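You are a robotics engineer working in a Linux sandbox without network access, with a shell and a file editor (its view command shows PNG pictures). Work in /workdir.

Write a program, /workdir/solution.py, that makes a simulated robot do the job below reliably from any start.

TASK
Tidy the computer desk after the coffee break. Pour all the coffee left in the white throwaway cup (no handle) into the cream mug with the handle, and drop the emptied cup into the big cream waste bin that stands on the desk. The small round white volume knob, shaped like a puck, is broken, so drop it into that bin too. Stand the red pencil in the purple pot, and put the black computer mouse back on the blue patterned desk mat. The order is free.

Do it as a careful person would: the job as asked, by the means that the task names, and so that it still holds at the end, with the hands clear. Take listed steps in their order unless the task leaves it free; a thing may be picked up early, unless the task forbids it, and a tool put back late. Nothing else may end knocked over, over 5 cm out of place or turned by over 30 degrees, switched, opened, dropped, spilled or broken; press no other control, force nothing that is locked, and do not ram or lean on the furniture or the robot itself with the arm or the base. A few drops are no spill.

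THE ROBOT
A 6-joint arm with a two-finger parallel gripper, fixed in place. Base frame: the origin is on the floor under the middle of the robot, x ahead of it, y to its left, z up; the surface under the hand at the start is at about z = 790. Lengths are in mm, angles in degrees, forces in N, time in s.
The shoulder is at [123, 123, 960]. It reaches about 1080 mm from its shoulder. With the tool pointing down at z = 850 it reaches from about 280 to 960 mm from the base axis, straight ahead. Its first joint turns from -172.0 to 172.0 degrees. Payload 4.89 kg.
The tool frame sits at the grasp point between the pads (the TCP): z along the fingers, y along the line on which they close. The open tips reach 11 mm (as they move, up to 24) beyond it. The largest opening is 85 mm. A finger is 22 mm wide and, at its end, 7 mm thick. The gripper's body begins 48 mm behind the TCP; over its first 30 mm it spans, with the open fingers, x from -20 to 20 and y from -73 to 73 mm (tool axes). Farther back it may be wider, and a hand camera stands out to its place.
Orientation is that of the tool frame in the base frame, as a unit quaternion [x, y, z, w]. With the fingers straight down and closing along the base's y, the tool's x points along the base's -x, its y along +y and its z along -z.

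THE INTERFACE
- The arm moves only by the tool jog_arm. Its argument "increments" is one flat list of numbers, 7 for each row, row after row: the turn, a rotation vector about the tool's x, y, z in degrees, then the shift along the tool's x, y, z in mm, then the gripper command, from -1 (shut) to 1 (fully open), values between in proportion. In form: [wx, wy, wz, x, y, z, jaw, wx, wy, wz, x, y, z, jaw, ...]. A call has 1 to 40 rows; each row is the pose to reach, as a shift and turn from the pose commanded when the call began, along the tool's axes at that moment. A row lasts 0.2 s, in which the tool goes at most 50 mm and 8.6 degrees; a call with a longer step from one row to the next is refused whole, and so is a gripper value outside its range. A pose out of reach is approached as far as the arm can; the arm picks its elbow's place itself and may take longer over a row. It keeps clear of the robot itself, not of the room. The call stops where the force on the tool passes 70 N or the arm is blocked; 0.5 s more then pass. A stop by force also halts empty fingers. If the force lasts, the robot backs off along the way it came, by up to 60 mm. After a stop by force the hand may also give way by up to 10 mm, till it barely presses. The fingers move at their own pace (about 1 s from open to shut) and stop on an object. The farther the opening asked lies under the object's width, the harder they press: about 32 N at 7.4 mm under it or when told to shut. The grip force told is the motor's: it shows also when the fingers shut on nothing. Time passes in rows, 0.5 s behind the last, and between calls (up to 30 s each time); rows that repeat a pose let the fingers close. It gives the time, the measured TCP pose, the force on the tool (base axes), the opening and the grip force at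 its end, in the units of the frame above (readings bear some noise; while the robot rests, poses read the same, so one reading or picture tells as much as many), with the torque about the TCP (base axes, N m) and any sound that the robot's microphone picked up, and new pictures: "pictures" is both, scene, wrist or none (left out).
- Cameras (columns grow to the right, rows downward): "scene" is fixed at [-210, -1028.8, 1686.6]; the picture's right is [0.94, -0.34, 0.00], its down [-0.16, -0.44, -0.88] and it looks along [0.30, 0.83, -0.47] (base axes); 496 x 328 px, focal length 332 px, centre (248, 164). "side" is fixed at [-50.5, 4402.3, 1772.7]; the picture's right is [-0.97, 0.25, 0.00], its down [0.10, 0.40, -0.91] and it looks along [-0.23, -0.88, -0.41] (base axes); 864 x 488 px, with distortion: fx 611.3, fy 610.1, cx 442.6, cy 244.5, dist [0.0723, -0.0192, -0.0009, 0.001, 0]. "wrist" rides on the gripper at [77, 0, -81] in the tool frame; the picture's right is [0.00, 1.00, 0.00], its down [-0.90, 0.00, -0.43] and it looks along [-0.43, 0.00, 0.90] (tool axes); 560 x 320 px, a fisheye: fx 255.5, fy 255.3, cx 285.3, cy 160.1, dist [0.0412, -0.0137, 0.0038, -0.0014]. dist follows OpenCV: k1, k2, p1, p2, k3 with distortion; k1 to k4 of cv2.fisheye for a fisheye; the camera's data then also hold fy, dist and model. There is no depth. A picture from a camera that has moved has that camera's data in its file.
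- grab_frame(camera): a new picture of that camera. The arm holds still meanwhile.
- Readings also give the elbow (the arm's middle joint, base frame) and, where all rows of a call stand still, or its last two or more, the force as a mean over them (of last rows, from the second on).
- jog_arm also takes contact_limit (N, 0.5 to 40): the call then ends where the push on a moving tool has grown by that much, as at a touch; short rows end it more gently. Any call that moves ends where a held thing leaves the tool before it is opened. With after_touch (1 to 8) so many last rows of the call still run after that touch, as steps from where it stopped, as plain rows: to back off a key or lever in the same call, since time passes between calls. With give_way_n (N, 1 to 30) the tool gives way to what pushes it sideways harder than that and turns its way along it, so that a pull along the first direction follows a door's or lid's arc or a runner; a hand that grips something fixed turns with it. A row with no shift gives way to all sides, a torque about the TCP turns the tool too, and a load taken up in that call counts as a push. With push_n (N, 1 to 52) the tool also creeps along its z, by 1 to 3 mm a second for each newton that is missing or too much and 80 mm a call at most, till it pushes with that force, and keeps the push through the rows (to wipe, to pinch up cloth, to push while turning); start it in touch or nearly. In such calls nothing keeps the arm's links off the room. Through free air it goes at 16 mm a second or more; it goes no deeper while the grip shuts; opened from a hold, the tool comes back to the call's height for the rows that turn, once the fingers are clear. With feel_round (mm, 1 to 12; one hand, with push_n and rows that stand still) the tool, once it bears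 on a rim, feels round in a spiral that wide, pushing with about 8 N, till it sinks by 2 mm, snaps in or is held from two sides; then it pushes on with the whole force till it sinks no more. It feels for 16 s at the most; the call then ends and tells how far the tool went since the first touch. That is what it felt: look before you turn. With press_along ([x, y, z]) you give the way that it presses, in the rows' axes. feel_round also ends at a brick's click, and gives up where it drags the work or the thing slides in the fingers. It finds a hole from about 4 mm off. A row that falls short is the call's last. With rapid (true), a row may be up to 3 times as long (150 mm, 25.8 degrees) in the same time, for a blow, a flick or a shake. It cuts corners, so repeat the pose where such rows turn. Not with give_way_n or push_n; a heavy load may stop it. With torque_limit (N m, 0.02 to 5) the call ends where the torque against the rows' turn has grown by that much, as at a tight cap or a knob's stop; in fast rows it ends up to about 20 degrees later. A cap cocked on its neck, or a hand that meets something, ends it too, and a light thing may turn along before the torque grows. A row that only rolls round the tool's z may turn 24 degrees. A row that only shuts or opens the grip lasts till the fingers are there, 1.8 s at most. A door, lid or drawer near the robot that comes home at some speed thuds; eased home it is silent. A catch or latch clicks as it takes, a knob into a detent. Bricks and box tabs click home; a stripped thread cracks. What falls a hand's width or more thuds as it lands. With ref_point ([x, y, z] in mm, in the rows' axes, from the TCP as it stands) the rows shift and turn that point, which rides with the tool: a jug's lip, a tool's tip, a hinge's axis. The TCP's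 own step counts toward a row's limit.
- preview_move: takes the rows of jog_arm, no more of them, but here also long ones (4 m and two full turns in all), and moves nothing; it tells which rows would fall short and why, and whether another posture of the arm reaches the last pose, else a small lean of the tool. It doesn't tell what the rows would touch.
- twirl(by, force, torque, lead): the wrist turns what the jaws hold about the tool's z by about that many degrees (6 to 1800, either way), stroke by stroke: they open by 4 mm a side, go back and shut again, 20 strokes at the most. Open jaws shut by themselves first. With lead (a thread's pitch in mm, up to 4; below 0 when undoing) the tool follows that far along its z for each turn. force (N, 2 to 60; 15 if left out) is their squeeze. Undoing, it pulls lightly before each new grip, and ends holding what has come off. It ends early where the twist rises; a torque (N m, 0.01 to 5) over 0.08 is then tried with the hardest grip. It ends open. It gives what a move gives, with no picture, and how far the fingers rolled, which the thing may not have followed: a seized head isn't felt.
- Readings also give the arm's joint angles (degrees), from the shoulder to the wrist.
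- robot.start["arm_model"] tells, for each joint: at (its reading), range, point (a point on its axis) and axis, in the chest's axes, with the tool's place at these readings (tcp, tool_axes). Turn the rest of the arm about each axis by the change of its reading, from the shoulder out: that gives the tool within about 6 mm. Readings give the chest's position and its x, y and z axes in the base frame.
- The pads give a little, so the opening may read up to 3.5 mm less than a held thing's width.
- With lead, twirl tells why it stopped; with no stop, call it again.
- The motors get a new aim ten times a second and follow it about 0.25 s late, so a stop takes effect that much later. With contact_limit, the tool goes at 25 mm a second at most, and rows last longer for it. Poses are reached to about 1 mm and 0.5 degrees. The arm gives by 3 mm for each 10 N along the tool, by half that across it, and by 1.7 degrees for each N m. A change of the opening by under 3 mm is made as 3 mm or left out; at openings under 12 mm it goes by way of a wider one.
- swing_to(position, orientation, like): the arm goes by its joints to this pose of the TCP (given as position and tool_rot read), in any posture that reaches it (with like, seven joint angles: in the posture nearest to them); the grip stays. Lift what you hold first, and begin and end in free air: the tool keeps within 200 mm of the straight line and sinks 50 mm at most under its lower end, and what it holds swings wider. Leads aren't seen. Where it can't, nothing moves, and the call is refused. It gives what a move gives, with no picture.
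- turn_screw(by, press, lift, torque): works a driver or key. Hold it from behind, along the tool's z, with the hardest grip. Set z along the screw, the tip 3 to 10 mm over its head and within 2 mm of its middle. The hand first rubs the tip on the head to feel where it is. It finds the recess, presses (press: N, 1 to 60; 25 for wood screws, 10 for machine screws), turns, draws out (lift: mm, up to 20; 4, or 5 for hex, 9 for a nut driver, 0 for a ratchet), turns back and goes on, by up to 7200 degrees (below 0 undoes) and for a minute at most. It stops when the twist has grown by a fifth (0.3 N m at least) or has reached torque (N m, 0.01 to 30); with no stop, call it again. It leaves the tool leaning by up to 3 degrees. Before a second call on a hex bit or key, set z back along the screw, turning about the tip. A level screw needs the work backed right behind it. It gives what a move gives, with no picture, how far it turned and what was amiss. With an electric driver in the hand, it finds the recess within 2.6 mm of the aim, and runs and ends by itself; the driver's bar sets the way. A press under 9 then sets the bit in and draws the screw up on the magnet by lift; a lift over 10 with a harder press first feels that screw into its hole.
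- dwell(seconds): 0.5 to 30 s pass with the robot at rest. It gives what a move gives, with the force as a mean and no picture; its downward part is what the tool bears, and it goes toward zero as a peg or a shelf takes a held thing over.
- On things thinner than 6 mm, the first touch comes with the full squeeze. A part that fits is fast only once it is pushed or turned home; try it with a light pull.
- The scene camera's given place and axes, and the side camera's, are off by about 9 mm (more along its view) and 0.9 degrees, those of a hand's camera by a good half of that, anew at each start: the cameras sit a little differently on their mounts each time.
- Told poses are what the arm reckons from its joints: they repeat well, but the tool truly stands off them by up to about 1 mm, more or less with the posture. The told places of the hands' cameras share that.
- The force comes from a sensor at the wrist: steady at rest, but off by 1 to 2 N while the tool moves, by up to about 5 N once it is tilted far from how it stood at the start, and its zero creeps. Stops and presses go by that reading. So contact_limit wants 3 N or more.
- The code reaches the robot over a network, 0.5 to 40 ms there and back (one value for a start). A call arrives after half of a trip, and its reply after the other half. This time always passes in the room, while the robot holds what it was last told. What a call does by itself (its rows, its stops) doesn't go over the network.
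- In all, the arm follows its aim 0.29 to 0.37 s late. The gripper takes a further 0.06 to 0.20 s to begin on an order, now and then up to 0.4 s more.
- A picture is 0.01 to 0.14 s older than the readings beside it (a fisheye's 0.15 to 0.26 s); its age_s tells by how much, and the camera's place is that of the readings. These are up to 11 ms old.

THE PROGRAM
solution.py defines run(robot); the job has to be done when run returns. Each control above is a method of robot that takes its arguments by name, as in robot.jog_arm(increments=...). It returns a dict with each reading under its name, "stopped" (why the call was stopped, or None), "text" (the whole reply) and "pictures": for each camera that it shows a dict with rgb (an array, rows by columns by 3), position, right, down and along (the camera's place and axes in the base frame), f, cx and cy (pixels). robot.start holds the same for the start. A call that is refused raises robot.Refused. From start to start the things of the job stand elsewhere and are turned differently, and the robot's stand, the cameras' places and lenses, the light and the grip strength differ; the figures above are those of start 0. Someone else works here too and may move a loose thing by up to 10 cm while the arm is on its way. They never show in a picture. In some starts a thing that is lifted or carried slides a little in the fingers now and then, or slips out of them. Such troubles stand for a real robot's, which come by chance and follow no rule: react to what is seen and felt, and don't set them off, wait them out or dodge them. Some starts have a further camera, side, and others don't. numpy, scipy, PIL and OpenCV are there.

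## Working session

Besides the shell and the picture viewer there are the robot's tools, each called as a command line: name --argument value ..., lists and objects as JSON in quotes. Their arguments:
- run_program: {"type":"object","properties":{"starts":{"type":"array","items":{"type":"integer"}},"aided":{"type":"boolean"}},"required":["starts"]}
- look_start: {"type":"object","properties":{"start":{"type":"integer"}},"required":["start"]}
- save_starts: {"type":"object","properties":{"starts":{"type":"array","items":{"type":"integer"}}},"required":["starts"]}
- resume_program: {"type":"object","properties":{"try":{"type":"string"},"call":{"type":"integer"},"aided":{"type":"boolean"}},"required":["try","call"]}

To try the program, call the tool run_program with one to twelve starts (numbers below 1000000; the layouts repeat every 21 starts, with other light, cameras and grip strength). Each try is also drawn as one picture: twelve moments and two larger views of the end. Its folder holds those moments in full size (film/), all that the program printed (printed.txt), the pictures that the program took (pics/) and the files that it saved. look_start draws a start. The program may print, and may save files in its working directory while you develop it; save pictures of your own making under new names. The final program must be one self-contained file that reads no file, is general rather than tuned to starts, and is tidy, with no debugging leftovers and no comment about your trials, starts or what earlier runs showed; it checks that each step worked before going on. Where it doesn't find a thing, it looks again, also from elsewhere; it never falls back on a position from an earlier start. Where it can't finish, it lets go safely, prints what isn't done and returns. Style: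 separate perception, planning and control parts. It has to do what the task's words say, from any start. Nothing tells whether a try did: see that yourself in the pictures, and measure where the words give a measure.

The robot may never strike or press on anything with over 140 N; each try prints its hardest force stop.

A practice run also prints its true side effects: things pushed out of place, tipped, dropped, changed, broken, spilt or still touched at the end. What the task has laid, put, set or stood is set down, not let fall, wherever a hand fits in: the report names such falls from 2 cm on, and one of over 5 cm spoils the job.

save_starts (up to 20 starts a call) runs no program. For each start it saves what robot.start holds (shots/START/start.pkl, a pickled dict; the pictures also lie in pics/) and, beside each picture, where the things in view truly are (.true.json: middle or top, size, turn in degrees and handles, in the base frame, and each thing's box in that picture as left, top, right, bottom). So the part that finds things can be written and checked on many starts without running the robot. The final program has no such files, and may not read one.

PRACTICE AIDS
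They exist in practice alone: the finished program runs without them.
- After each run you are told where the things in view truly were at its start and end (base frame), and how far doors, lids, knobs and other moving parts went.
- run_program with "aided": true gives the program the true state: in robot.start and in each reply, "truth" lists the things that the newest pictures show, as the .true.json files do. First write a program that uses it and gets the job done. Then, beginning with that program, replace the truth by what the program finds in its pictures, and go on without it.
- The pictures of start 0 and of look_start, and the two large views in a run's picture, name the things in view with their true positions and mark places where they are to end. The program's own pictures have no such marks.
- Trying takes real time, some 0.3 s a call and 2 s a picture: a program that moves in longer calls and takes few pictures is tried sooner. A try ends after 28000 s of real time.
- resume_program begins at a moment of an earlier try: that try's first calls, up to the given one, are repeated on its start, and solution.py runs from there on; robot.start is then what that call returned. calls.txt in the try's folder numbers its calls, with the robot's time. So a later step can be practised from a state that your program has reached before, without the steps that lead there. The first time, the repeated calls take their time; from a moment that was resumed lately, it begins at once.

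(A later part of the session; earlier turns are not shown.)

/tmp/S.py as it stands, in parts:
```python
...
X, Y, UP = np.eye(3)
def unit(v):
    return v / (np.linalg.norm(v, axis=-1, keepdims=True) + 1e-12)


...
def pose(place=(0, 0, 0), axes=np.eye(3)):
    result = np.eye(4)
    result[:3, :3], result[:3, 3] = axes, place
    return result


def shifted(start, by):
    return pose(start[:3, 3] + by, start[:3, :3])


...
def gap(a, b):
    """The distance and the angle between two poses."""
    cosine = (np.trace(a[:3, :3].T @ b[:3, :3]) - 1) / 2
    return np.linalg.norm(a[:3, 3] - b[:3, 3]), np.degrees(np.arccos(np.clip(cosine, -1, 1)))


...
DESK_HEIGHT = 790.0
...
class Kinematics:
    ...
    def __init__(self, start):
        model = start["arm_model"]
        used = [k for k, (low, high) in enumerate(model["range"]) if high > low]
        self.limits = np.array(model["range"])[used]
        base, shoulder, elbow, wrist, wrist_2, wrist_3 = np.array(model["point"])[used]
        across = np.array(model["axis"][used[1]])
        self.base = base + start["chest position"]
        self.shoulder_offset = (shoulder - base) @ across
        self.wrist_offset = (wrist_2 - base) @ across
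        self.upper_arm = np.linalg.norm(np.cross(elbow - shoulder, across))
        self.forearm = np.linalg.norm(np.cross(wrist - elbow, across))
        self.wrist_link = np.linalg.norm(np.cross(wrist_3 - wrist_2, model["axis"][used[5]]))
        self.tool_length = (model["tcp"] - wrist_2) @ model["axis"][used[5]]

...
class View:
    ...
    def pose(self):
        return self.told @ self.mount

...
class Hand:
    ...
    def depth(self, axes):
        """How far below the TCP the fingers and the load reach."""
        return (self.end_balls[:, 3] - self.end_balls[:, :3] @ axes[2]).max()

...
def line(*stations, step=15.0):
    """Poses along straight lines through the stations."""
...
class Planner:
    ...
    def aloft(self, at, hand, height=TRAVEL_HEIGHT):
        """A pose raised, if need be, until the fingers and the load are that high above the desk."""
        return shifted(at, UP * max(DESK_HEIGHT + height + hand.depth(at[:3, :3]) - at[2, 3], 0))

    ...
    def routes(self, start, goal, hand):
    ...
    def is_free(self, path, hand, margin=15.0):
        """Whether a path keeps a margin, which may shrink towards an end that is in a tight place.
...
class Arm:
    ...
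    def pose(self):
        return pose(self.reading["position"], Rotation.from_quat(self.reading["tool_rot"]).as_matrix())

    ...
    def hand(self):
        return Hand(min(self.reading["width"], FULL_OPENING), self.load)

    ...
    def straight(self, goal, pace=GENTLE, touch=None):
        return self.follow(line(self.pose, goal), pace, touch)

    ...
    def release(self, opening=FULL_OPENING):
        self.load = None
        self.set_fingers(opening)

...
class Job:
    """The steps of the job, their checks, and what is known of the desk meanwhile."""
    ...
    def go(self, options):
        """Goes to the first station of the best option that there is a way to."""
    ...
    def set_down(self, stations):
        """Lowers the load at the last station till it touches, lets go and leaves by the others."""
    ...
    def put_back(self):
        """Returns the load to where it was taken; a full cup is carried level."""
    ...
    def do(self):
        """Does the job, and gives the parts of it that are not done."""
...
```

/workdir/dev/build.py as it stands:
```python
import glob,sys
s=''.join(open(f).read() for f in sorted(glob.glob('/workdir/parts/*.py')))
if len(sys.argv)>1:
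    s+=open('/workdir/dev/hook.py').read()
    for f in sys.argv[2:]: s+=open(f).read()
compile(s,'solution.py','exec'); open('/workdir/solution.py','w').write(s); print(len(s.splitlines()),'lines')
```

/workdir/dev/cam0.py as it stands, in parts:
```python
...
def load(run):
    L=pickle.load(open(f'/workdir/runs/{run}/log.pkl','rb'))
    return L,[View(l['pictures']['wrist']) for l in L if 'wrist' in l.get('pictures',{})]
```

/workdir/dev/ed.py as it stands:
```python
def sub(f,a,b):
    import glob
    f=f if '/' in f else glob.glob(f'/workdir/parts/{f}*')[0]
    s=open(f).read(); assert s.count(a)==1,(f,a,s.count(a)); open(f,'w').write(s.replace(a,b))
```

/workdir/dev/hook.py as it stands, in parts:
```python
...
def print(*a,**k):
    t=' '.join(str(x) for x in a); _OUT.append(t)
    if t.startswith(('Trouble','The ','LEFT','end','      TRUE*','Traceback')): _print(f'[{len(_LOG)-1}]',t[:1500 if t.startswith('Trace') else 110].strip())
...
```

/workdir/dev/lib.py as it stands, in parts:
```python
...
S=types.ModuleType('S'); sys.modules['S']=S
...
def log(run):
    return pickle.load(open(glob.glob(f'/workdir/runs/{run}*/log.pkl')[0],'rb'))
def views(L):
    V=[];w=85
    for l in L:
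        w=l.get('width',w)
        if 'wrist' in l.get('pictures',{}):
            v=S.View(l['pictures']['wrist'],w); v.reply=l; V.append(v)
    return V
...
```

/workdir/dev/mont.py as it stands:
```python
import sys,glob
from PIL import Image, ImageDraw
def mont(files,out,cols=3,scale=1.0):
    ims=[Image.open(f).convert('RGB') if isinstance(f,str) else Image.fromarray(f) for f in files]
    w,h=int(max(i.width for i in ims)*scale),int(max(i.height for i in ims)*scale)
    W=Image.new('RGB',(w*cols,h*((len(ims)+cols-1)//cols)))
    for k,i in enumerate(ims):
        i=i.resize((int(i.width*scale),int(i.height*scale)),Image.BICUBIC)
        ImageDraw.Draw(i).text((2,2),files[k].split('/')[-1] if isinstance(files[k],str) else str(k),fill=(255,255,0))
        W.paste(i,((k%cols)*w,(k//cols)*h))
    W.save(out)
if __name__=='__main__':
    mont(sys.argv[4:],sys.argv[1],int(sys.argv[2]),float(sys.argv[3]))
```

run_program --starts '[53,34,38,57,58,59,60,61]' --aided true

```text
start 53: the program ran to its end; ended at 319 s after 139 calls; force stops 0; side effects: none; picture: runs/025_start53/film.png
truly, at the start (base frame, mm): mixing cup middle [530.0, 160.0, 833.0], turned -180.0 degrees; mug middle [590.0, -18.0, 840.0], turned -90.0 degrees; cream waste bin top [590.0, -587.0, 793.0], turned -78.0 degrees; volume knob middle [610.0, 480.0, 807.0], turned -180.0 degrees; pencil middle [500.0, 380.0, 797.0], turned -90.0 degrees; printed pot top [620.0, 300.0, 797.0], turned -180.0 degrees; fan test stand middle [-910.0, 3444.0, 893.0], turned 0.0 degrees; computer mouse middle [700.0, -360.0, 808.0], turned -100.0 degrees; desk mat middle [595.0, 130.0, 791.0], turned -180.0 degrees
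truly, at the end (base frame, mm): mixing cup middle [624.0, -589.0, 826.0], turned -179.0 degrees; mug middle [590.0, -18.0, 840.0], turned -90.0 degrees; cream waste bin top [590.0, -588.0, 793.0], turned -78.0 degrees; volume knob middle [573.0, -582.0, 808.0], turned -9.0 degrees; pencil middle [606.0, 286.0, 881.0], turned 43.0 degrees; printed pot top [620.0, 300.0, 797.0], turned -180.0 degrees; fan test stand middle [-910.0, 3444.0, 893.0], turned 0.0 degrees; computer mouse middle [594.0, -231.0, 811.0], turned -90.0 degrees; desk mat middle [595.0, 130.0, 791.0], turned 180.0 degrees; wrist rest middle [495.0, -50.0, 799.0], turned 180.0 degrees; desk speaker middle [880.0, -230.0, 850.0], turned -90.0 degrees; desk speaker middle [790.0, -470.0, 850.0], turned -90.0 degrees; keyboard middle [725.0, 30.0, 808.0], turned -90.0 degrees; cream waste bin middle [590.0, -588.0, 908.0], turned -78.0 degrees; standing desk top top [600.0, -50.0, 790.0], turned -90.0 degrees; monitor middle [924.0, -20.0, 1062.0], turned -90.0 degrees
truly, parts that move: drive dock copy button slides from 0 (shut) to 4 (open) mm: -0 at the start, -0 to -0 on the way, -0 at the end; computer power switch turns from 0 (shut) to 44 (open) degrees: -0 at the start, -0 to -0 on the way, -0 at the end; middle computer fan turns from 0 (shut) to 360 (open) degrees: 0 at the start, 0 to 0 on the way, 0 at the end; top computer fan turns from 0 (shut) to 360 (open) degrees: 0 at the start, 0 to 0 on the way, 0 at the end
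[23] Trouble: the knob slipped out of the fingers.
[39] Trouble: the knob slipped out of the fingers.
[139] LEFT []
[139] end t 319.2 calls 140 real 531

start 34: the program ran to its end; ended at 280 s after 125 calls; force stops 0; side effects: none; picture: runs/025_start34/film.png
truly, at the start (base frame, mm): mixing cup middle [580.0, 260.0, 833.0], turned -180.0 degrees; mug middle [640.0, 82.0, 840.0], turned -90.0 degrees; volume knob middle [660.0, 580.0, 807.0], turned -180.0 degrees; pencil middle [550.0, 480.0, 797.0], turned -90.0 degrees; printed pot top [670.0, 400.0, 797.0], turned -180.0 degrees; fan test stand middle [-860.0, 3544.0, 893.0], turned 0.0 degrees; computer mouse middle [623.0, -234.0, 808.0], turned -88.0 degrees; desk mat middle [645.0, 230.0, 791.0], turned -180.0 degrees; wrist rest middle [545.0, 50.0, 799.0], turned -180.0 degrees
truly, at the end (base frame, mm): mixing cup middle [621.0, -467.0, 834.0], turned 140.0 degrees; mug middle [640.0, 82.0, 840.0], turned -90.0 degrees; volume knob middle [676.0, -498.0, 815.0], turned 133.0 degrees; printed pot top [670.0, 400.0, 797.0], turned 180.0 degrees; fan test stand middle [-860.0, 3544.0, 893.0], turned 0.0 degrees; computer mouse middle [635.0, -130.0, 811.0], turned -90.0 degrees; desk mat middle [645.0, 230.0, 791.0], turned -180.0 degrees; wrist rest middle [545.0, 50.0, 799.0], turned -180.0 degrees; desk speaker middle [930.0, -130.0, 850.0], turned -90.0 degrees; desk speaker middle [840.0, -370.0, 850.0], turned -90.0 degrees; keyboard middle [775.0, 130.0, 808.0], turned -90.0 degrees; cream waste bin middle [639.0, -477.0, 908.0], turned -167.0 degrees; standing desk top top [650.0, 50.0, 790.0], turned -90.0 degrees; monitor middle [974.0, 80.0, 1062.0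], turned -90.0 degrees
truly, parts that move: drive dock copy button slides from 0 (shut) to 4 (open) mm: -0 at the start, -0 to -0 on the way, -0 at the end; computer power switch turns from 0 (shut) to 44 (open) degrees: -0 at the start, -0 to -0 on the way, -0 at the end; middle computer fan turns from 0 (shut) to 360 (open) degrees: 0 at the start, 0 to 0 on the way, 0 at the end; top computer fan turns from 0 (shut) to 360 (open) degrees: 0 at the start, 0 to 0 on the way, 0 at the end; bottom computer fan turns from 0 (shut) to 360 (open) degrees: 0 at the start, 0 to 0 on the way, 0 at the end
[26] Trouble: the knob slipped out of the fingers.
[125] LEFT []
[125] end t 280.4 calls 126 real 483

start 38: the program ran to its end; ended at 298 s after 125 calls; force stops 0; side effects: none; picture: runs/025_start38/film.png
truly, at the start (base frame, mm): mixing cup middle [530.0, 210.0, 833.0], turned 180.0 degrees; mug middle [590.0, 32.0, 840.0], turned -90.0 degrees; volume knob middle [610.0, 530.0, 807.0], turned 180.0 degrees; pencil middle [500.0, 430.0, 797.0], turned -90.0 degrees; printed pot top [620.0, 350.0, 797.0], turned 180.0 degrees; fan test stand middle [-882.0, 3474.0, 893.0], turned 19.0 degrees; computer mouse middle [700.0, -310.0, 808.0], turned -100.0 degrees; desk mat middle [595.0, 180.0, 791.0], turned 180.0 degrees
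truly, at the end (base frame, mm): mixing cup middle [573.0, -474.0, 853.0], turned -160.0 degrees; mug middle [590.0, 32.0, 840.0], turned -90.0 degrees; volume knob middle [592.0, -519.0, 808.0], turned 153.0 degrees; pencil middle [613.0, 334.0, 881.0], turned 63.0 degrees; printed pot top [620.0, 350.0, 797.0], turned 180.0 degrees; fan test stand middle [-882.0, 3474.0, 893.0], turned 19.0 degrees; computer mouse middle [584.0, -180.0, 811.0], turned -89.0 degrees; desk mat middle [595.0, 180.0, 791.0], turned 180.0 degrees; wrist rest middle [495.0, 0.0, 799.0], turned 180.0 degrees; desk speaker middle [880.0, -180.0, 850.0], turned -90.0 degrees; cream waste bin middle [578.0, -509.0, 908.0], turned 178.0 degrees; desk speaker middle [790.0, -420.0, 850.0], turned -90.0 degrees; keyboard middle [725.0, 80.0, 808.0], turned -90.0 degrees; standing desk top top [600.0, 0.0, 790.0], turned -90.0 degrees; monitor middle [924.0, 30.0, 1062.0], turned -90.0 degrees
truly, parts that move: drive dock copy button slides from 0 (shut) to 4 (open) mm: -0 at the start, -0 to -0 on the way, -0 at the end; computer power switch turns from 0 (shut) to 44 (open) degrees: -0 at the start, -0 to -0 on the way, -0 at the end; middle computer fan turns from 0 (shut) to 360 (open) degrees: 0 at the start, 0 to 0 on the way, 0 at the end; top computer fan turns from 0 (shut) to 360 (open) degrees: 0 at the start, 0 to 0 on the way, 0 at the end; bottom computer fan turns from 0 (shut) to 360 (open) degrees: 0 at the start, 0 to 0 on the way, 0 at the end
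[25] Trouble: the knob slipped out of the fingers.
[125] LEFT []
[125] end t 298.3 calls 126 real 527

start 57: the program ran to its end; ended at 285 s after 123 calls; force stops 0; side effects: none; picture: runs/025_start57/film.png
truly, at the start (base frame, mm): mixing cup middle [530.0, 210.0, 833.0], turned 180.0 degrees; mug middle [590.0, 32.0, 840.0], turned -90.0 degrees; volume knob middle [610.0, 530.0, 807.0], turned 180.0 degrees; pencil middle [500.0, 430.0, 797.0], turned -90.0 degrees; printed pot top [620.0, 350.0, 797.0], turned 180.0 degrees; fan test stand middle [-909.0, 3494.0, 893.0], turned 0.0 degrees; computer mouse middle [713.0, -314.0, 808.0], turned 91.0 degrees; desk mat middle [595.0, 180.0, 791.0], turned 180.0 degrees
truly, at the end (base frame, mm): mixing cup middle [585.0, -516.0, 842.0], turned -143.0 degrees; mug middle [590.0, 32.0, 840.0], turned -90.0 degrees; volume knob middle [545.0, -559.0, 808.0], turned -159.0 degrees; printed pot top [620.0, 350.0, 797.0], turned 180.0 degrees; fan test stand middle [-909.0, 3494.0, 893.0], turned 0.0 degrees; computer mouse middle [605.0, -192.0, 811.0], turned 92.0 degrees; desk mat middle [595.0, 180.0, 791.0], turned 180.0 degrees; wrist rest middle [495.0, 0.0, 799.0], turned 180.0 degrees; desk speaker middle [880.0, -180.0, 850.0], turned -90.0 degrees; desk speaker middle [790.0, -420.0, 850.0], turned -90.0 degrees; keyboard middle [725.0, 80.0, 808.0], turned -90.0 degrees; cream waste bin middle [568.0, -535.0, 908.0], turned 152.0 degrees; standing desk top top [600.0, 0.0, 790.0], turned -90.0 degrees; monitor middle [924.0, 30.0, 1062.0], turned -90.0 degrees
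truly, parts that move: drive dock copy button slides from 0 (shut) to 4 (open) mm: -0 at the start, -0 to -0 on the way, -0 at the end; middle computer fan turns from 0 (shut) to 360 (open) degrees: 0 at the start, 0 to 0 on the way, 0 at the end; top computer fan turns from 0 (shut) to 360 (open) degrees: 0 at the start, 0 to 0 on the way, 0 at the end; bottom computer fan turns from 0 (shut) to 360 (open) degrees: 0 at the start, 0 to 0 on the way, 0 at the end; small printer file dial turns from 0 (shut) to 120 (open) degrees: 0 at the start, 0 to 0 on the way, 0 at the end; small printer door turns from 0 (shut) to 110 (open) degrees: 0 at the start, 0 to 0 on the way, 0 at the end; computer power switch turns from 0 (shut) to 44 (open) degrees: -0 at the start, -0 to -0 on the way, -0 at the end
[101] Trouble: the mouse slipped out of the fingers.
[123] LEFT []
[123] end t 284.9 calls 124 real 512

start 58: the program ran to its end; ended at 262 s after 109 calls; force stops 0; side effects: none; picture: runs/025_start58/film.png
truly, at the start (base frame, mm): mixing cup middle [480.0, 210.0, 833.0], turned 180.0 degrees; mug middle [540.0, 32.0, 840.0], turned -90.0 degrees; volume knob middle [560.0, 530.0, 807.0], turned 180.0 degrees; pencil middle [450.0, 430.0, 797.0], turned -90.0 degrees; printed pot top [570.0, 350.0, 797.0], turned 180.0 degrees; fan test stand middle [-959.0, 3494.0, 893.0], turned 0.0 degrees; computer mouse middle [650.0, -310.0, 808.0], turned -100.0 degrees; desk mat middle [545.0, 180.0, 791.0], turned 180.0 degrees
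truly, at the end (base frame, mm): mixing cup middle [539.0, -502.0, 834.0], turned 68.0 degrees; mug middle [540.0, 32.0, 840.0], turned -90.0 degrees; volume knob middle [529.0, -557.0, 808.0], turned 86.0 degrees; printed pot top [570.0, 350.0, 797.0], turned 180.0 degrees; fan test stand middle [-959.0, 3494.0, 893.0], turned 0.0 degrees; computer mouse middle [546.0, -180.0, 811.0], turned -89.0 degrees; desk mat middle [545.0, 180.0, 791.0], turned 180.0 degrees; wrist rest middle [445.0, 0.0, 799.0], turned 180.0 degrees; desk speaker middle [830.0, -180.0, 850.0], turned -90.0 degrees; desk speaker middle [740.0, -420.0, 850.0], turned -90.0 degrees; keyboard middle [675.0, 80.0, 808.0], turned -90.0 degrees; cream waste bin middle [548.0, -518.0, 908.0], turned 86.0 degrees; standing desk top top [550.0, 0.0, 790.0], turned -90.0 degrees; monitor middle [874.0, 30.0, 1062.0], turned -90.0 degrees
truly, parts that move: drive dock copy button slides from 0 (shut) to 4 (open) mm: -0 at the start, -0 to -0 on the way, -0 at the end; middle computer fan turns from 0 (shut) to 360 (open) degrees: 0 at the start, 0 to 0 on the way, 0 at the end; top computer fan turns from 0 (shut) to 360 (open) degrees: 0 at the start, 0 to 0 on the way, 0 at the end; bottom computer fan turns from 0 (shut) to 360 (open) degrees: 0 at the start, 0 to 0 on the way, 0 at the end; computer power switch turns from 0 (shut) to 44 (open) degrees: -0 at the start, -0 to -0 on the way, -0 at the end
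[109] LEFT []
[109] end t 262.1 calls 110 real 477

start 59: the program ran to its end; ended at 282 s after 117 calls; force stops 0; side effects: none; picture: runs/025_start59/film.png
truly, at the start (base frame, mm): mixing cup middle [530.0, 210.0, 833.0], turned 180.0 degrees; mug middle [590.0, 32.0, 840.0], turned -90.0 degrees; cream waste bin top [578.0, -509.0, 793.0], turned 178.0 degrees; volume knob middle [610.0, 530.0, 807.0], turned 180.0 degrees; pencil middle [500.0, 430.0, 797.0], turned -90.0 degrees; printed pot top [620.0, 350.0, 797.0], turned 180.0 degrees; fan test stand middle [-882.0, 3474.0, 893.0], turned 19.0 degrees; computer mouse middle [700.0, -310.0, 808.0], turned -100.0 degrees; desk mat middle [595.0, 180.0, 791.0], turned 180.0 degrees
truly, at the end (base frame, mm): mixing cup middle [580.0, -513.0, 834.0], turned 128.0 degrees; mug middle [590.0, 32.0, 840.0], turned -90.0 degrees; cream waste bin top [577.0, -510.0, 793.0], turned 178.0 degrees; volume knob middle [557.0, -557.0, 808.0], turned 80.0 degrees; printed pot top [620.0, 350.0, 797.0], turned 180.0 degrees; fan test stand middle [-882.0, 3474.0, 893.0], turned 19.0 degrees; computer mouse middle [586.0, -179.0, 811.0], turned -89.0 degrees; desk mat middle [595.0, 180.0, 791.0], turned 180.0 degrees; wrist rest middle [495.0, 0.0, 799.0], turned 180.0 degrees; desk speaker middle [880.0, -180.0, 850.0], turned -90.0 degrees; cream waste bin middle [577.0, -510.0, 908.0], turned 178.0 degrees; desk speaker middle [790.0, -420.0, 850.0], turned -90.0 degrees; keyboard middle [725.0, 80.0, 808.0], turned -90.0 degrees; standing desk top top [600.0, 0.0, 790.0], turned -90.0 degrees; monitor middle [924.0, 30.0, 1062.0], turned -90.0 degrees
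truly, parts that move: drive dock copy button slides from 0 (shut) to 4 (open) mm: -0 at the start, -0 to -0 on the way, -0 at the end; middle computer fan turns from 0 (shut) to 360 (open) degrees: 0 at the start, 0 to 0 on the way, 0 at the end; top computer fan turns from 0 (shut) to 360 (open) degrees: 0 at the start, 0 to 0 on the way, 0 at the end; bottom computer fan turns from 0 (shut) to 360 (open) degrees: 0 at the start, 0 to 0 on the way, 0 at the end; computer power switch turns from 0 (shut) to 44 (open) degrees: -0 at the start, -0 to -0 on the way, -0 at the end
[17] TRUE* knob moved by [ 41. -40.   0.] tilt 0
[117] LEFT []
[117] end t 281.8 calls 118 real 495

start 60: the program ran to its end; ended at 268 s after 109 calls; force stops 0; side effects: none; picture: runs/025_start60/film.png
truly, at the start (base frame, mm): mixing cup middle [530.0, 260.0, 833.0], turned 180.0 degrees; mug middle [590.0, 82.0, 840.0], turned -90.0 degrees; volume knob middle [610.0, 580.0, 807.0], turned 180.0 degrees; pencil middle [500.0, 480.0, 797.0], turned -90.0 degrees; printed pot top [620.0, 400.0, 797.0], turned 180.0 degrees; fan test stand middle [-909.0, 3544.0, 893.0], turned 0.0 degrees; computer mouse middle [568.0, -295.0, 808.0], turned -165.0 degrees; desk mat middle [595.0, 230.0, 791.0], turned 180.0 degrees
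truly, at the end (base frame, mm): mixing cup middle [600.0, -525.0, 825.0], turned 123.0 degrees; mug middle [590.0, 82.0, 840.0], turned -90.0 degrees; volume knob middle [656.0, -489.0, 808.0], turned 172.0 degrees; printed pot top [620.0, 400.0, 797.0], turned 180.0 degrees; fan test stand middle [-909.0, 3544.0, 893.0], turned 0.0 degrees; computer mouse middle [584.0, -130.0, 811.0], turned 90.0 degrees; desk mat middle [595.0, 230.0, 791.0], turned 180.0 degrees; wrist rest middle [495.0, 50.0, 799.0], turned 180.0 degrees; desk speaker middle [880.0, -130.0, 850.0], turned -90.0 degrees; desk speaker middle [790.0, -370.0, 850.0], turned -90.0 degrees; keyboard middle [725.0, 130.0, 808.0], turned -90.0 degrees; standing desk top top [600.0, 50.0, 790.0], turned -90.0 degrees; monitor middle [924.0, 80.0, 1062.0], turned -90.0 degrees; cream waste bin middle [624.0, -523.0, 908.0], turned 179.0 degrees
truly, parts that move: drive dock copy button slides from 0 (shut) to 4 (open) mm: -0 at the start, -0 to -0 on the way, -0 at the end; middle computer fan turns from 0 (shut) to 360 (open) degrees: 0 at the start, 0 to 0 on the way, 0 at the end; top computer fan turns from 0 (shut) to 360 (open) degrees: 0 at the start, 0 to 0 on the way, 0 at the end; bottom computer fan turns from 0 (shut) to 360 (open) degrees: 0 at the start, 0 to 0 on the way, 0 at the end; computer power switch turns from 0 (shut) to 44 (open) degrees: -0 at the start, -0 to -0 on the way, -0 at the end
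[109] LEFT []
[109] end t 267.9 calls 110 real 462

start 61: the program ran to its end; ended at 311 s after 142 calls; force stops 0; side effects: none; picture: runs/025_start61/film.png
truly, at the start (base frame, mm): mixing cup middle [580.0, 260.0, 833.0], turned 180.0 degrees; mug middle [640.0, 82.0, 840.0], turned -90.0 degrees; volume knob middle [660.0, 580.0, 807.0], turned 180.0 degrees; pencil middle [550.0, 480.0, 797.0], turned -90.0 degrees; printed pot top [670.0, 400.0, 797.0], turned 180.0 degrees; fan test stand middle [-859.0, 3544.0, 893.0], turned 0.0 degrees; computer mouse middle [568.0, -259.0, 808.0], turned -84.0 degrees; desk mat middle [645.0, 230.0, 791.0], turned 180.0 degrees
truly, at the end (base frame, mm): mixing cup middle [621.0, -478.0, 843.0], turned 121.0 degrees; mug middle [640.0, 82.0, 840.0], turned -90.0 degrees; volume knob middle [562.0, -469.0, 808.0], turned -31.0 degrees; pencil middle [656.0, 412.0, 881.0], turned -53.0 degrees; printed pot top [670.0, 400.0, 797.0], turned 180.0 degrees; fan test stand middle [-859.0, 3544.0, 893.0], turned 0.0 degrees; computer mouse middle [635.0, -130.0, 811.0], turned -90.0 degrees; desk mat middle [645.0, 230.0, 791.0], turned 180.0 degrees; wrist rest middle [545.0, 50.0, 799.0], turned 180.0 degrees; desk speaker middle [930.0, -130.0, 850.0], turned -90.0 degrees; desk speaker middle [840.0, -370.0, 850.0], turned -90.0 degrees; keyboard middle [775.0, 130.0, 808.0], turned -90.0 degrees; cream waste bin middle [593.0, -474.0, 908.0], turned -49.0 degrees; standing desk top top [650.0, 50.0, 790.0], turned -90.0 degrees; monitor middle [974.0, 80.0, 1062.0], turned -90.0 degrees
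truly, parts that move: drive dock copy button slides from 0 (shut) to 4 (open) mm: -0 at the start, -0 to -0 on the way, -0 at the end; computer power switch turns from 0 (shut) to 44 (open) degrees: -0 at the start, -0 to -0 on the way, -0 at the end; middle computer fan turns from 0 (shut) to 360 (open) degrees: 0 at the start, 0 to 0 on the way, 0 at the end; top computer fan turns from 0 (shut) to 360 (open) degrees: 0 at the start, 0 to 0 on the way, 0 at the end; bottom computer fan turns from 0 (shut) to 360 (open) degrees: 0 at the start, 0 to 0 on the way, 0 at the end; small printer file dial turns from 0 (shut) to 120 (open) degrees: 0 at the start, 0 to 0 on the way, 0 at the end
[80] Trouble: the pencil slipped out of the fingers.
[95] Trouble: the pencil slipped out of the fingers.
[142] LEFT []
[142] end t 310.6 calls 143 real 540
```

```bash
cd /workdir/dev && cat lib.py | sed -n 1,40p && cat > t52.py <<'E'
# fuzz with a mock robot
from lib import *
import traceback, io, contextlib, collections, warnings
class Ref(Exception): pass
class Mock:
    Refused=Ref
    def __init__(s,L,mode,rng,p):
        s.start=L[0]; s.pics=[r['pictures']['wrist'] for r in L if r.get('pictures') and 'wrist' in r['pictures']]
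        s.T=S.pose(s.start['position'],S.Rotation.from_quat(s.start['tool_rot']).as_matrix()); s.w=85.; s.g=0; s.held=None; s.mode,s.rng,s.p=mode,rng,p; s.n=0; s.t0=time.time(); s.job=None
        if mode in('black','noise','white'): s.start=dict(s.start,pictures={'wrist':s.pic()})
    def pic(s):
        C=s.T@S.CAMERA
        d=[np.linalg.norm(C[:3,3]-p['position'])+200*np.linalg.norm(C[:3,0]-p['right'])+200*np.linalg.norm(C[:3,2]-p['along']) for p in s.pics]
        p=dict(s.pics[int(np.argmin(np.array(d)+s.rng.uniform(0,60,len(d))))])
        if s.mode!='replay' or s.rng.random()<s.p: p.update(position=C[:3,3],right=C[:3,0],down=C[:3,1],along=C[:3,2])
        if s.mode=='black' or (s.mode=='replay' and s.rng.random()<s.p): p['rgb']=np.zeros_like(p['rgb'])
        if s.mode=='white': p['rgb']=np.full_like(p['rgb'],255)
        if s.mode=='noise': p['rgb']=s.rng.integers(0,255,np.shape(p['rgb']),dtype=np.uint8)
        return p
    def read(s,stopped=None): return dict(s.start,position=s.T[:3,3].tolist(),tool_rot=S.Rotation.from_matrix(s.T[:3,:3]).as_quat().tolist(),width=s.w,grip_force=s.g,stopped=stopped,pictures={})
    def tick(s):
        s.n+=1
        if time.time()-s.t0>500: raise TimeoutError
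    def grab_frame(s,camera): s.tick(); return dict(s.read(),pictures={'wrist':s.pic()})
    def jog_arm(s,increments,contact_limit=None):
        s.tick(); R=np.array(increments).reshape(-1,7); assert np.isfinite(R).all() and 1<=len(R)<=40 and abs(R[:,6]).max()<=1,R
        P=[S.pose()]+[S.pose(r[3:6],S.Rotation.from_rotvec(r[:3],degrees=True).as_matrix()) for r in R]
        gaps=np.array([S.gap(a,b) for a,b in zip(P,P[1:])])
        if (gaps.max(0)>[50,8.6]).any(): print('TOO LONG',gaps.max(0)); raise Ref('long')
        if s.rng.random()<s.p/4: raise Ref('fuzz')
        k=len(R); st=None
        if s.rng.random()<s.p/2: k=int(s.rng.integers(0,len(R)+1)); st=s.rng.choice(['the arm is blocked','force passed 70 N'])
        elif contact_limit and gaps[:,0].max()<2 and gaps[:,0].sum()>14 and s.rng.random()<.8: k=int(len(R)*.7); st='the force changed'
        s.T=s.T@P[k]; o=(R[-1,6]+1)*42.5
        if o<s.w-2 and s.held is None and s.job.desk and s.job.desk.things:
            t=min(s.job.desk.things.values(),key=lambda t:np.linalg.norm(t.middle-s.T[:3,3]))
            if np.linalg.norm(t.middle-s.T[:3,3])<80 and s.rng.random()>s.p: s.held=2*t.shape.girth
        if s.held and (o>s.held or s.rng.random()<s.p/2): s.held=None
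        s.w,s.g=(s.held,20) if s.held else (o,0)
        return s.read(st)
run=sys.argv[1]; L=log(run)
for spec in sys.argv[2:]:
    mode,seed,p=spec.split(':'); m=Mock(L,mode,np.random.default_rng(int(seed)),float(p)); out=io.StringIO()
    try:
        with contextlib.redirect_stdout(out):
            m.job=S.Job(m); left=m.job.do()
        res=f'left {len(left)} load {m.job.arm.load and m.job.arm.load.name} z {m.T[2,3]:.0f}'
    except TimeoutError: res='timeout'
    except Exception: res='CRASH '+traceback.format_exc()[-900:]
    c=collections.Counter(l[:48].replace('Trouble: the ','') for l in out.getvalue().splitlines())
    print(spec,res,m.n,'calls',round(time.time()-m.t0),'s',dict(c.most_common(6)),flush=True)
E
cd .. && python3 dev/build.py && cd dev && (python3 t52.py 025_start57 black:0:0 white:0:0 noise:0:0 wrong:0:0 > /tmp/a.txt 2>&1 & python3 t52.py 025_start58 replay:0:0 replay:1:0.05 > /tmp/b.txt 2>&1; wait); cat /tmp/a.txt /tmp/b.txt | cut -c1-1200
```

```text
import glob,pickle,sys,time,json
import numpy as np, cv2
sys.path.insert(0,'/workdir/dev')
from mont import mont
def source(upto='99'):
    return ''.join(open(f).read() for f in sorted(glob.glob('/workdir/parts/*.py')) if f.split('/')[-1][:2]<=upto)
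import types
S=types.ModuleType('S'); sys.modules['S']=S
open('/tmp/S.py','w').write(source())
exec(compile(source(),'/tmp/S.py','exec'),S.__dict__)
def log(run):
    return pickle.load(open(glob.glob(f'/workdir/runs/{run}*/log.pkl')[0],'rb'))
def views(L):
    V=[];w=85
    for l in L:
        w=l.get('width',w)
        if 'wrist' in l.get('pictures',{}):
            v=S.View(l['pictures']['wrist'],w); v.reply=l; V.append(v)
    return V
TN={'mixing cup':'cup','mug':'mug','volume knob':'knob','pencil':'pencil','printed pot':'pot','computer mouse':'mouse','cream waste bin':'bin','desk mat':'mat'}
def truth(items):
    T={}
    for t in items:
        n=TN.get(t['name'])
        if not n: continue
        c=np.array(t.get('centre',t.get('top')),float)
        if n=='mug': c=c-19*S.heading(t['yaw'])
        T[n]=dict(c=c,yaw=t['yaw']+(90 if n=='mouse' else 0),tilt=t.get('tilt',0),raw=t)
    return T
def draw(v,things,col=(0,255,0),k=2,img=None):
    im=cv2.resize(v.rgb,None,fx=k,fy=k,interpolation=cv2.INTER_CUBIC) if img is None else img
    for t in things:
        line=S.apply(t.pose,t.shape.outline(t.local(v.eye)[None],16)[0])
        for p in (v.project(line)+.5)*k-.5:
            if np.isfinite(p).all() and abs(p).max()<5000: cv2.circle(im,(int(round(p[0])),int(round(p[1]))),1,col,-1)
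    return im
def err(th,t):
    d=th.middle-t['c']; s=f"{d[0]:.1f},{d[1]:.1f}"
    if th.name=='mouse' or th.name=='mat': s+=f" a{S.wrap(S.bearing(th.pose[:3,0])-t['yaw'],180 if th.name=='mouse' else 90):.1f}"
    if th.name=='mug': s+=f" a{S.wrap(S.bearing(th.pose[:3,0])-t['yaw']):.0f}"
1710 lines
black:0:0 left 5 load None z 1259 48 calls 2 s {'desk mat is not to be seen.': 12}
white:0:0 left 5 load None z 1259 48 calls 2 s {'desk mat is not to be seen.': 12}
noise:0:0 left 5 load None z 1259 48 calls 3 s {'desk mat is not to be seen.': 12}
wrong:0:0 left 1 load None z 1001 333 calls 158 s {'knob is not to be seen.': 12, 'The cup is not as it should be yet.': 4}
replay:0:0 left 1 load None z 1001 469 calls 120 s {'hand did not get round the cup.': 11, 'The cup is not as it should be yet.': 3}
replay:1:0.05 left 2 load None z 1001 288 calls 63 s {'mug is not to be seen.': 11, 'Trouble: a move was refused (fuzz).': 3, 'cup is not to be seen.': 1, 'cup is not empty.': 1, 'pencil slipped out of the fingers.': 1}
```

```bash
cd /workdir/dev && (timeout 560 python3 t52.py 025_start61 replay:{2..9}:0.1 wrong:{1..3}:0.1 > /tmp/a.txt 2>&1 & timeout 560 python3 t52.py 025_start53 replay:{10..13}:0.03 replay:{14..20}:0.2 > /tmp/b.txt 2>&1; wait); cat /tmp/a.txt /tmp/b.txt | awk '/^(replay|wrong)/ && !/CRASH/{print substr($0,1,150);next}{print}'
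```

```text
replay:2:0.1 left 3 load None z 1122 635 calls 175 s {'Trouble: a move was refused (fuzz).': 15, 'Trouble: there is no free way.': 10, 'arm stopped sh
replay:3:0.1 left 4 load pencil z 919 345 calls 123 s {'Trouble: there is no free way.': 15, 'Trouble: a move was refused (fuzz).': 6, 'arm stopped sh
replay:4:0.1 left 1 load None z 1000 308 calls 96 s {'Trouble: a move was refused (fuzz).': 9, 'knob is not to be seen.': 4, 'arm stopped short (the a
replay:5:0.1 left 2 load None z 1000 408 calls 141 s {'Trouble: a move was refused (fuzz).': 9, 'mug is not to be seen.': 8, 'arm stopped short (force
/tmp/S.py:857: RuntimeWarning: invalid value encountered in scalar divide
  return np.nanpercentile(below, 30) / np.nanmedian(rim)
replay:10:0.03 left 0 load None z 1001 570 calls 126 s {'The cup is not as it should be yet.': 7, 'cup slipped out of the fingers.': 3, 'Trouble: a mo
replay:11:0.03 left 0 load None z 1001 385 calls 77 s {'hand did not get round the cup.': 3, 'The cup is not as it should be yet.': 2, 'Trouble: a mov
replay:12:0.03 left 1 load None z 1001 248 calls 61 s {'pot was not where it had been.': 9, 'cup slipped out of the fingers.': 1, 'cup is not to be se
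replay:13:0.03 left 2 load None z 1001 353 calls 97 s {'mug is not to be seen.': 12, 'arm stopped short (force passed 70 ': 2, 'knob is not to be seen
replay:14:0.2 left 4 load None z 1001 493 calls 156 s {'Trouble: a move was refused (fuzz).': 14, 'arm stopped short (the arm is block': 12, 'arm stop
```

```bash
cd /workdir/dev && sed -e 's/^run=sys.argv\[1\].*/_go=S.Job.go\ndef go(self,options):\n    try: return _go(self,options)\n    except S.Trouble as t:\n        if "no free" in str(t):\n            P,h,a=self.plan,self.arm.hand,self.arm.pose; sys.stderr.write(f"NOWAY {[f.name for f in traceback.extract_stack()[-4:-1]]} opts {len(options)} load {h.load and h.load.name} at {np.round(self.desk.mat.local(a[:3,3]))} z {np.round(a[:3,2],2)} room {P.clearance(a[None],h)} q {np.round(P.arm.joints(a[None]))}\\n")\n        raise\nS.Job.go=go\nrun=sys.argv[1]; L=log(run)/' t52.py > t53.py && (python3 t53.py 025_start61 replay:3:0.1 > /tmp/a.txt 2>&1 & python3 t53.py 025_start61 replay:2:0.1 > /tmp/b.txt 2>&1; wait); cat /tmp/a.txt /tmp/b.txt | uniq -c | cut -c1-260
```

```text
     11 NOWAY ['do', 'attempt', 'stand_in_pot'] opts 6 load pencil at [-93. 318. 129.] z [ 0.   -0.64 -0.77] room [64.7256171] q [[ 46.  61.  31.  61. 117. -37.]]
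      4 NOWAY ['do', 'clear_hand', 'put_back'] opts 1 load pencil at [-93. 318. 129.] z [ 0.   -0.64 -0.77] room [64.7256171] q [[ 46.  61.  31.  61. 117. -37.]]
      1 replay:3:0.1 left 4 load pencil z 919 345 calls 113 s {'Trouble: there is no free way.': 15, 'Trouble: a move was refused (fuzz).': 6, 'arm stopped short (the arm is block': 4, 'cup is not to be seen.': 3, 'arm stopped short (force passed 70 ': 2, 'kno
     10 NOWAY ['take', '<genexpr>', 'close_in'] opts 6 load None at [-67.  34.  55.] z [ 0.3  -0.83 -0.47] room [7.94799798] q [[ 34.  40.  97. 112. 149. -62.]]
      1 replay:2:0.1 left 3 load None z 1122 635 calls 158 s {'Trouble: a move was refused (fuzz).': 15, 'Trouble: there is no free way.': 10, 'arm stopped short (the arm is block': 6, 'The knob is not as it should be yet.': 3, 'arm stopped short (force passed
```

```bash
cd /workdir/dev && cat > e51.py <<'E'
from ed import sub
sub('30','''        """A free path up, over and down; None if there is none."""
        return next((path for path in self.routes(start, goal, hand) if self.is_free(path, hand)), None)
''','''        """A free path up, over and down, if need be after backing out or drawing in; None if there is none."""
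        for aside in (0 * UP, -70 * start[:3, 2], 70 * self.inwards(start) + 30 * UP):
            way_out = line(start, shifted(start, aside))
            for onwards in self.routes(way_out[-1], goal, hand):
                path = np.concatenate([way_out[:-1], onwards])
                if self.is_free(path, hand):
                    return path
        return None
''')
sub('30','''    def swing(self, start, goal):''','''    def inwards(self, at):
        """The level direction to the front of the mat's middle, which is open and easy to reach."""
        return unit((self.desk.at(-100, 0) - at[:3, 3]) * [1, 1, 0])

    def swing(self, start, goal):''')
sub('30','''        above = self.aloft(before, hand)
        inwards = unit((self.desk.at(-100, 0) - at[:3, 3]) * [1, 1, 0])
''','''        above, inwards = self.aloft(before, hand), self.inwards(at)
''')
sub('20','np.nanpercentile(below, 30) / np.nanmedian(rim)','np.nanpercentile(below, 30) / (np.nanmedian(rim) + 1)')
sub('50','''        self.set_down(self.way_in)

''','''        self.set_down(self.way_in)

    def put_down_here(self):
        """Lowers the load straight down till it touches, and lets go."""
        at = self.arm.pose
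        height = at[2, 3] - self.arm.hand.depth(at[:3, :3]) - DESK_HEIGHT
        self.arm.straight(shifted(at, -(height + 10) * UP), touch=4)
        self.arm.release()

''')
sub('50','''        for _ in range(2):
            try:
                if self.arm.load:
                    self.put_back()
''','''        for put_away in (self.put_back, self.put_back, self.put_down_here):
            try:
                if self.arm.load:
                    put_away()
''')
E
python3 e51.py && (python3 t53.py 025_start61 replay:3:0.1 > /tmp/a.txt 2>&1 & python3 t53.py 025_start61 replay:2:0.1 > /tmp/b.txt 2>&1; wait); cat /tmp/a.txt /tmp/b.txt | uniq -c | cut -c1-260
```

```text
      1 replay:3:0.1 left 2 load None z 1000 407 calls 124 s {'Trouble: a move was refused (fuzz).': 7, 'arm stopped short (the arm is block': 5, 'cup is not to be seen.': 3, 'arm stopped short (force passed 70 ': 2, 'knob slipped out of the fingers.': 2, 'The
      1 replay:2:0.1 left 2 load None z 1000 540 calls 102 s {'Trouble: a move was refused (fuzz).': 8, 'arm stopped short (the arm is block': 4, 'arm stopped short (force passed 70 ': 3, 'The knob is not as it should be yet.': 3, 'fingers missed the cup.': 2,
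```

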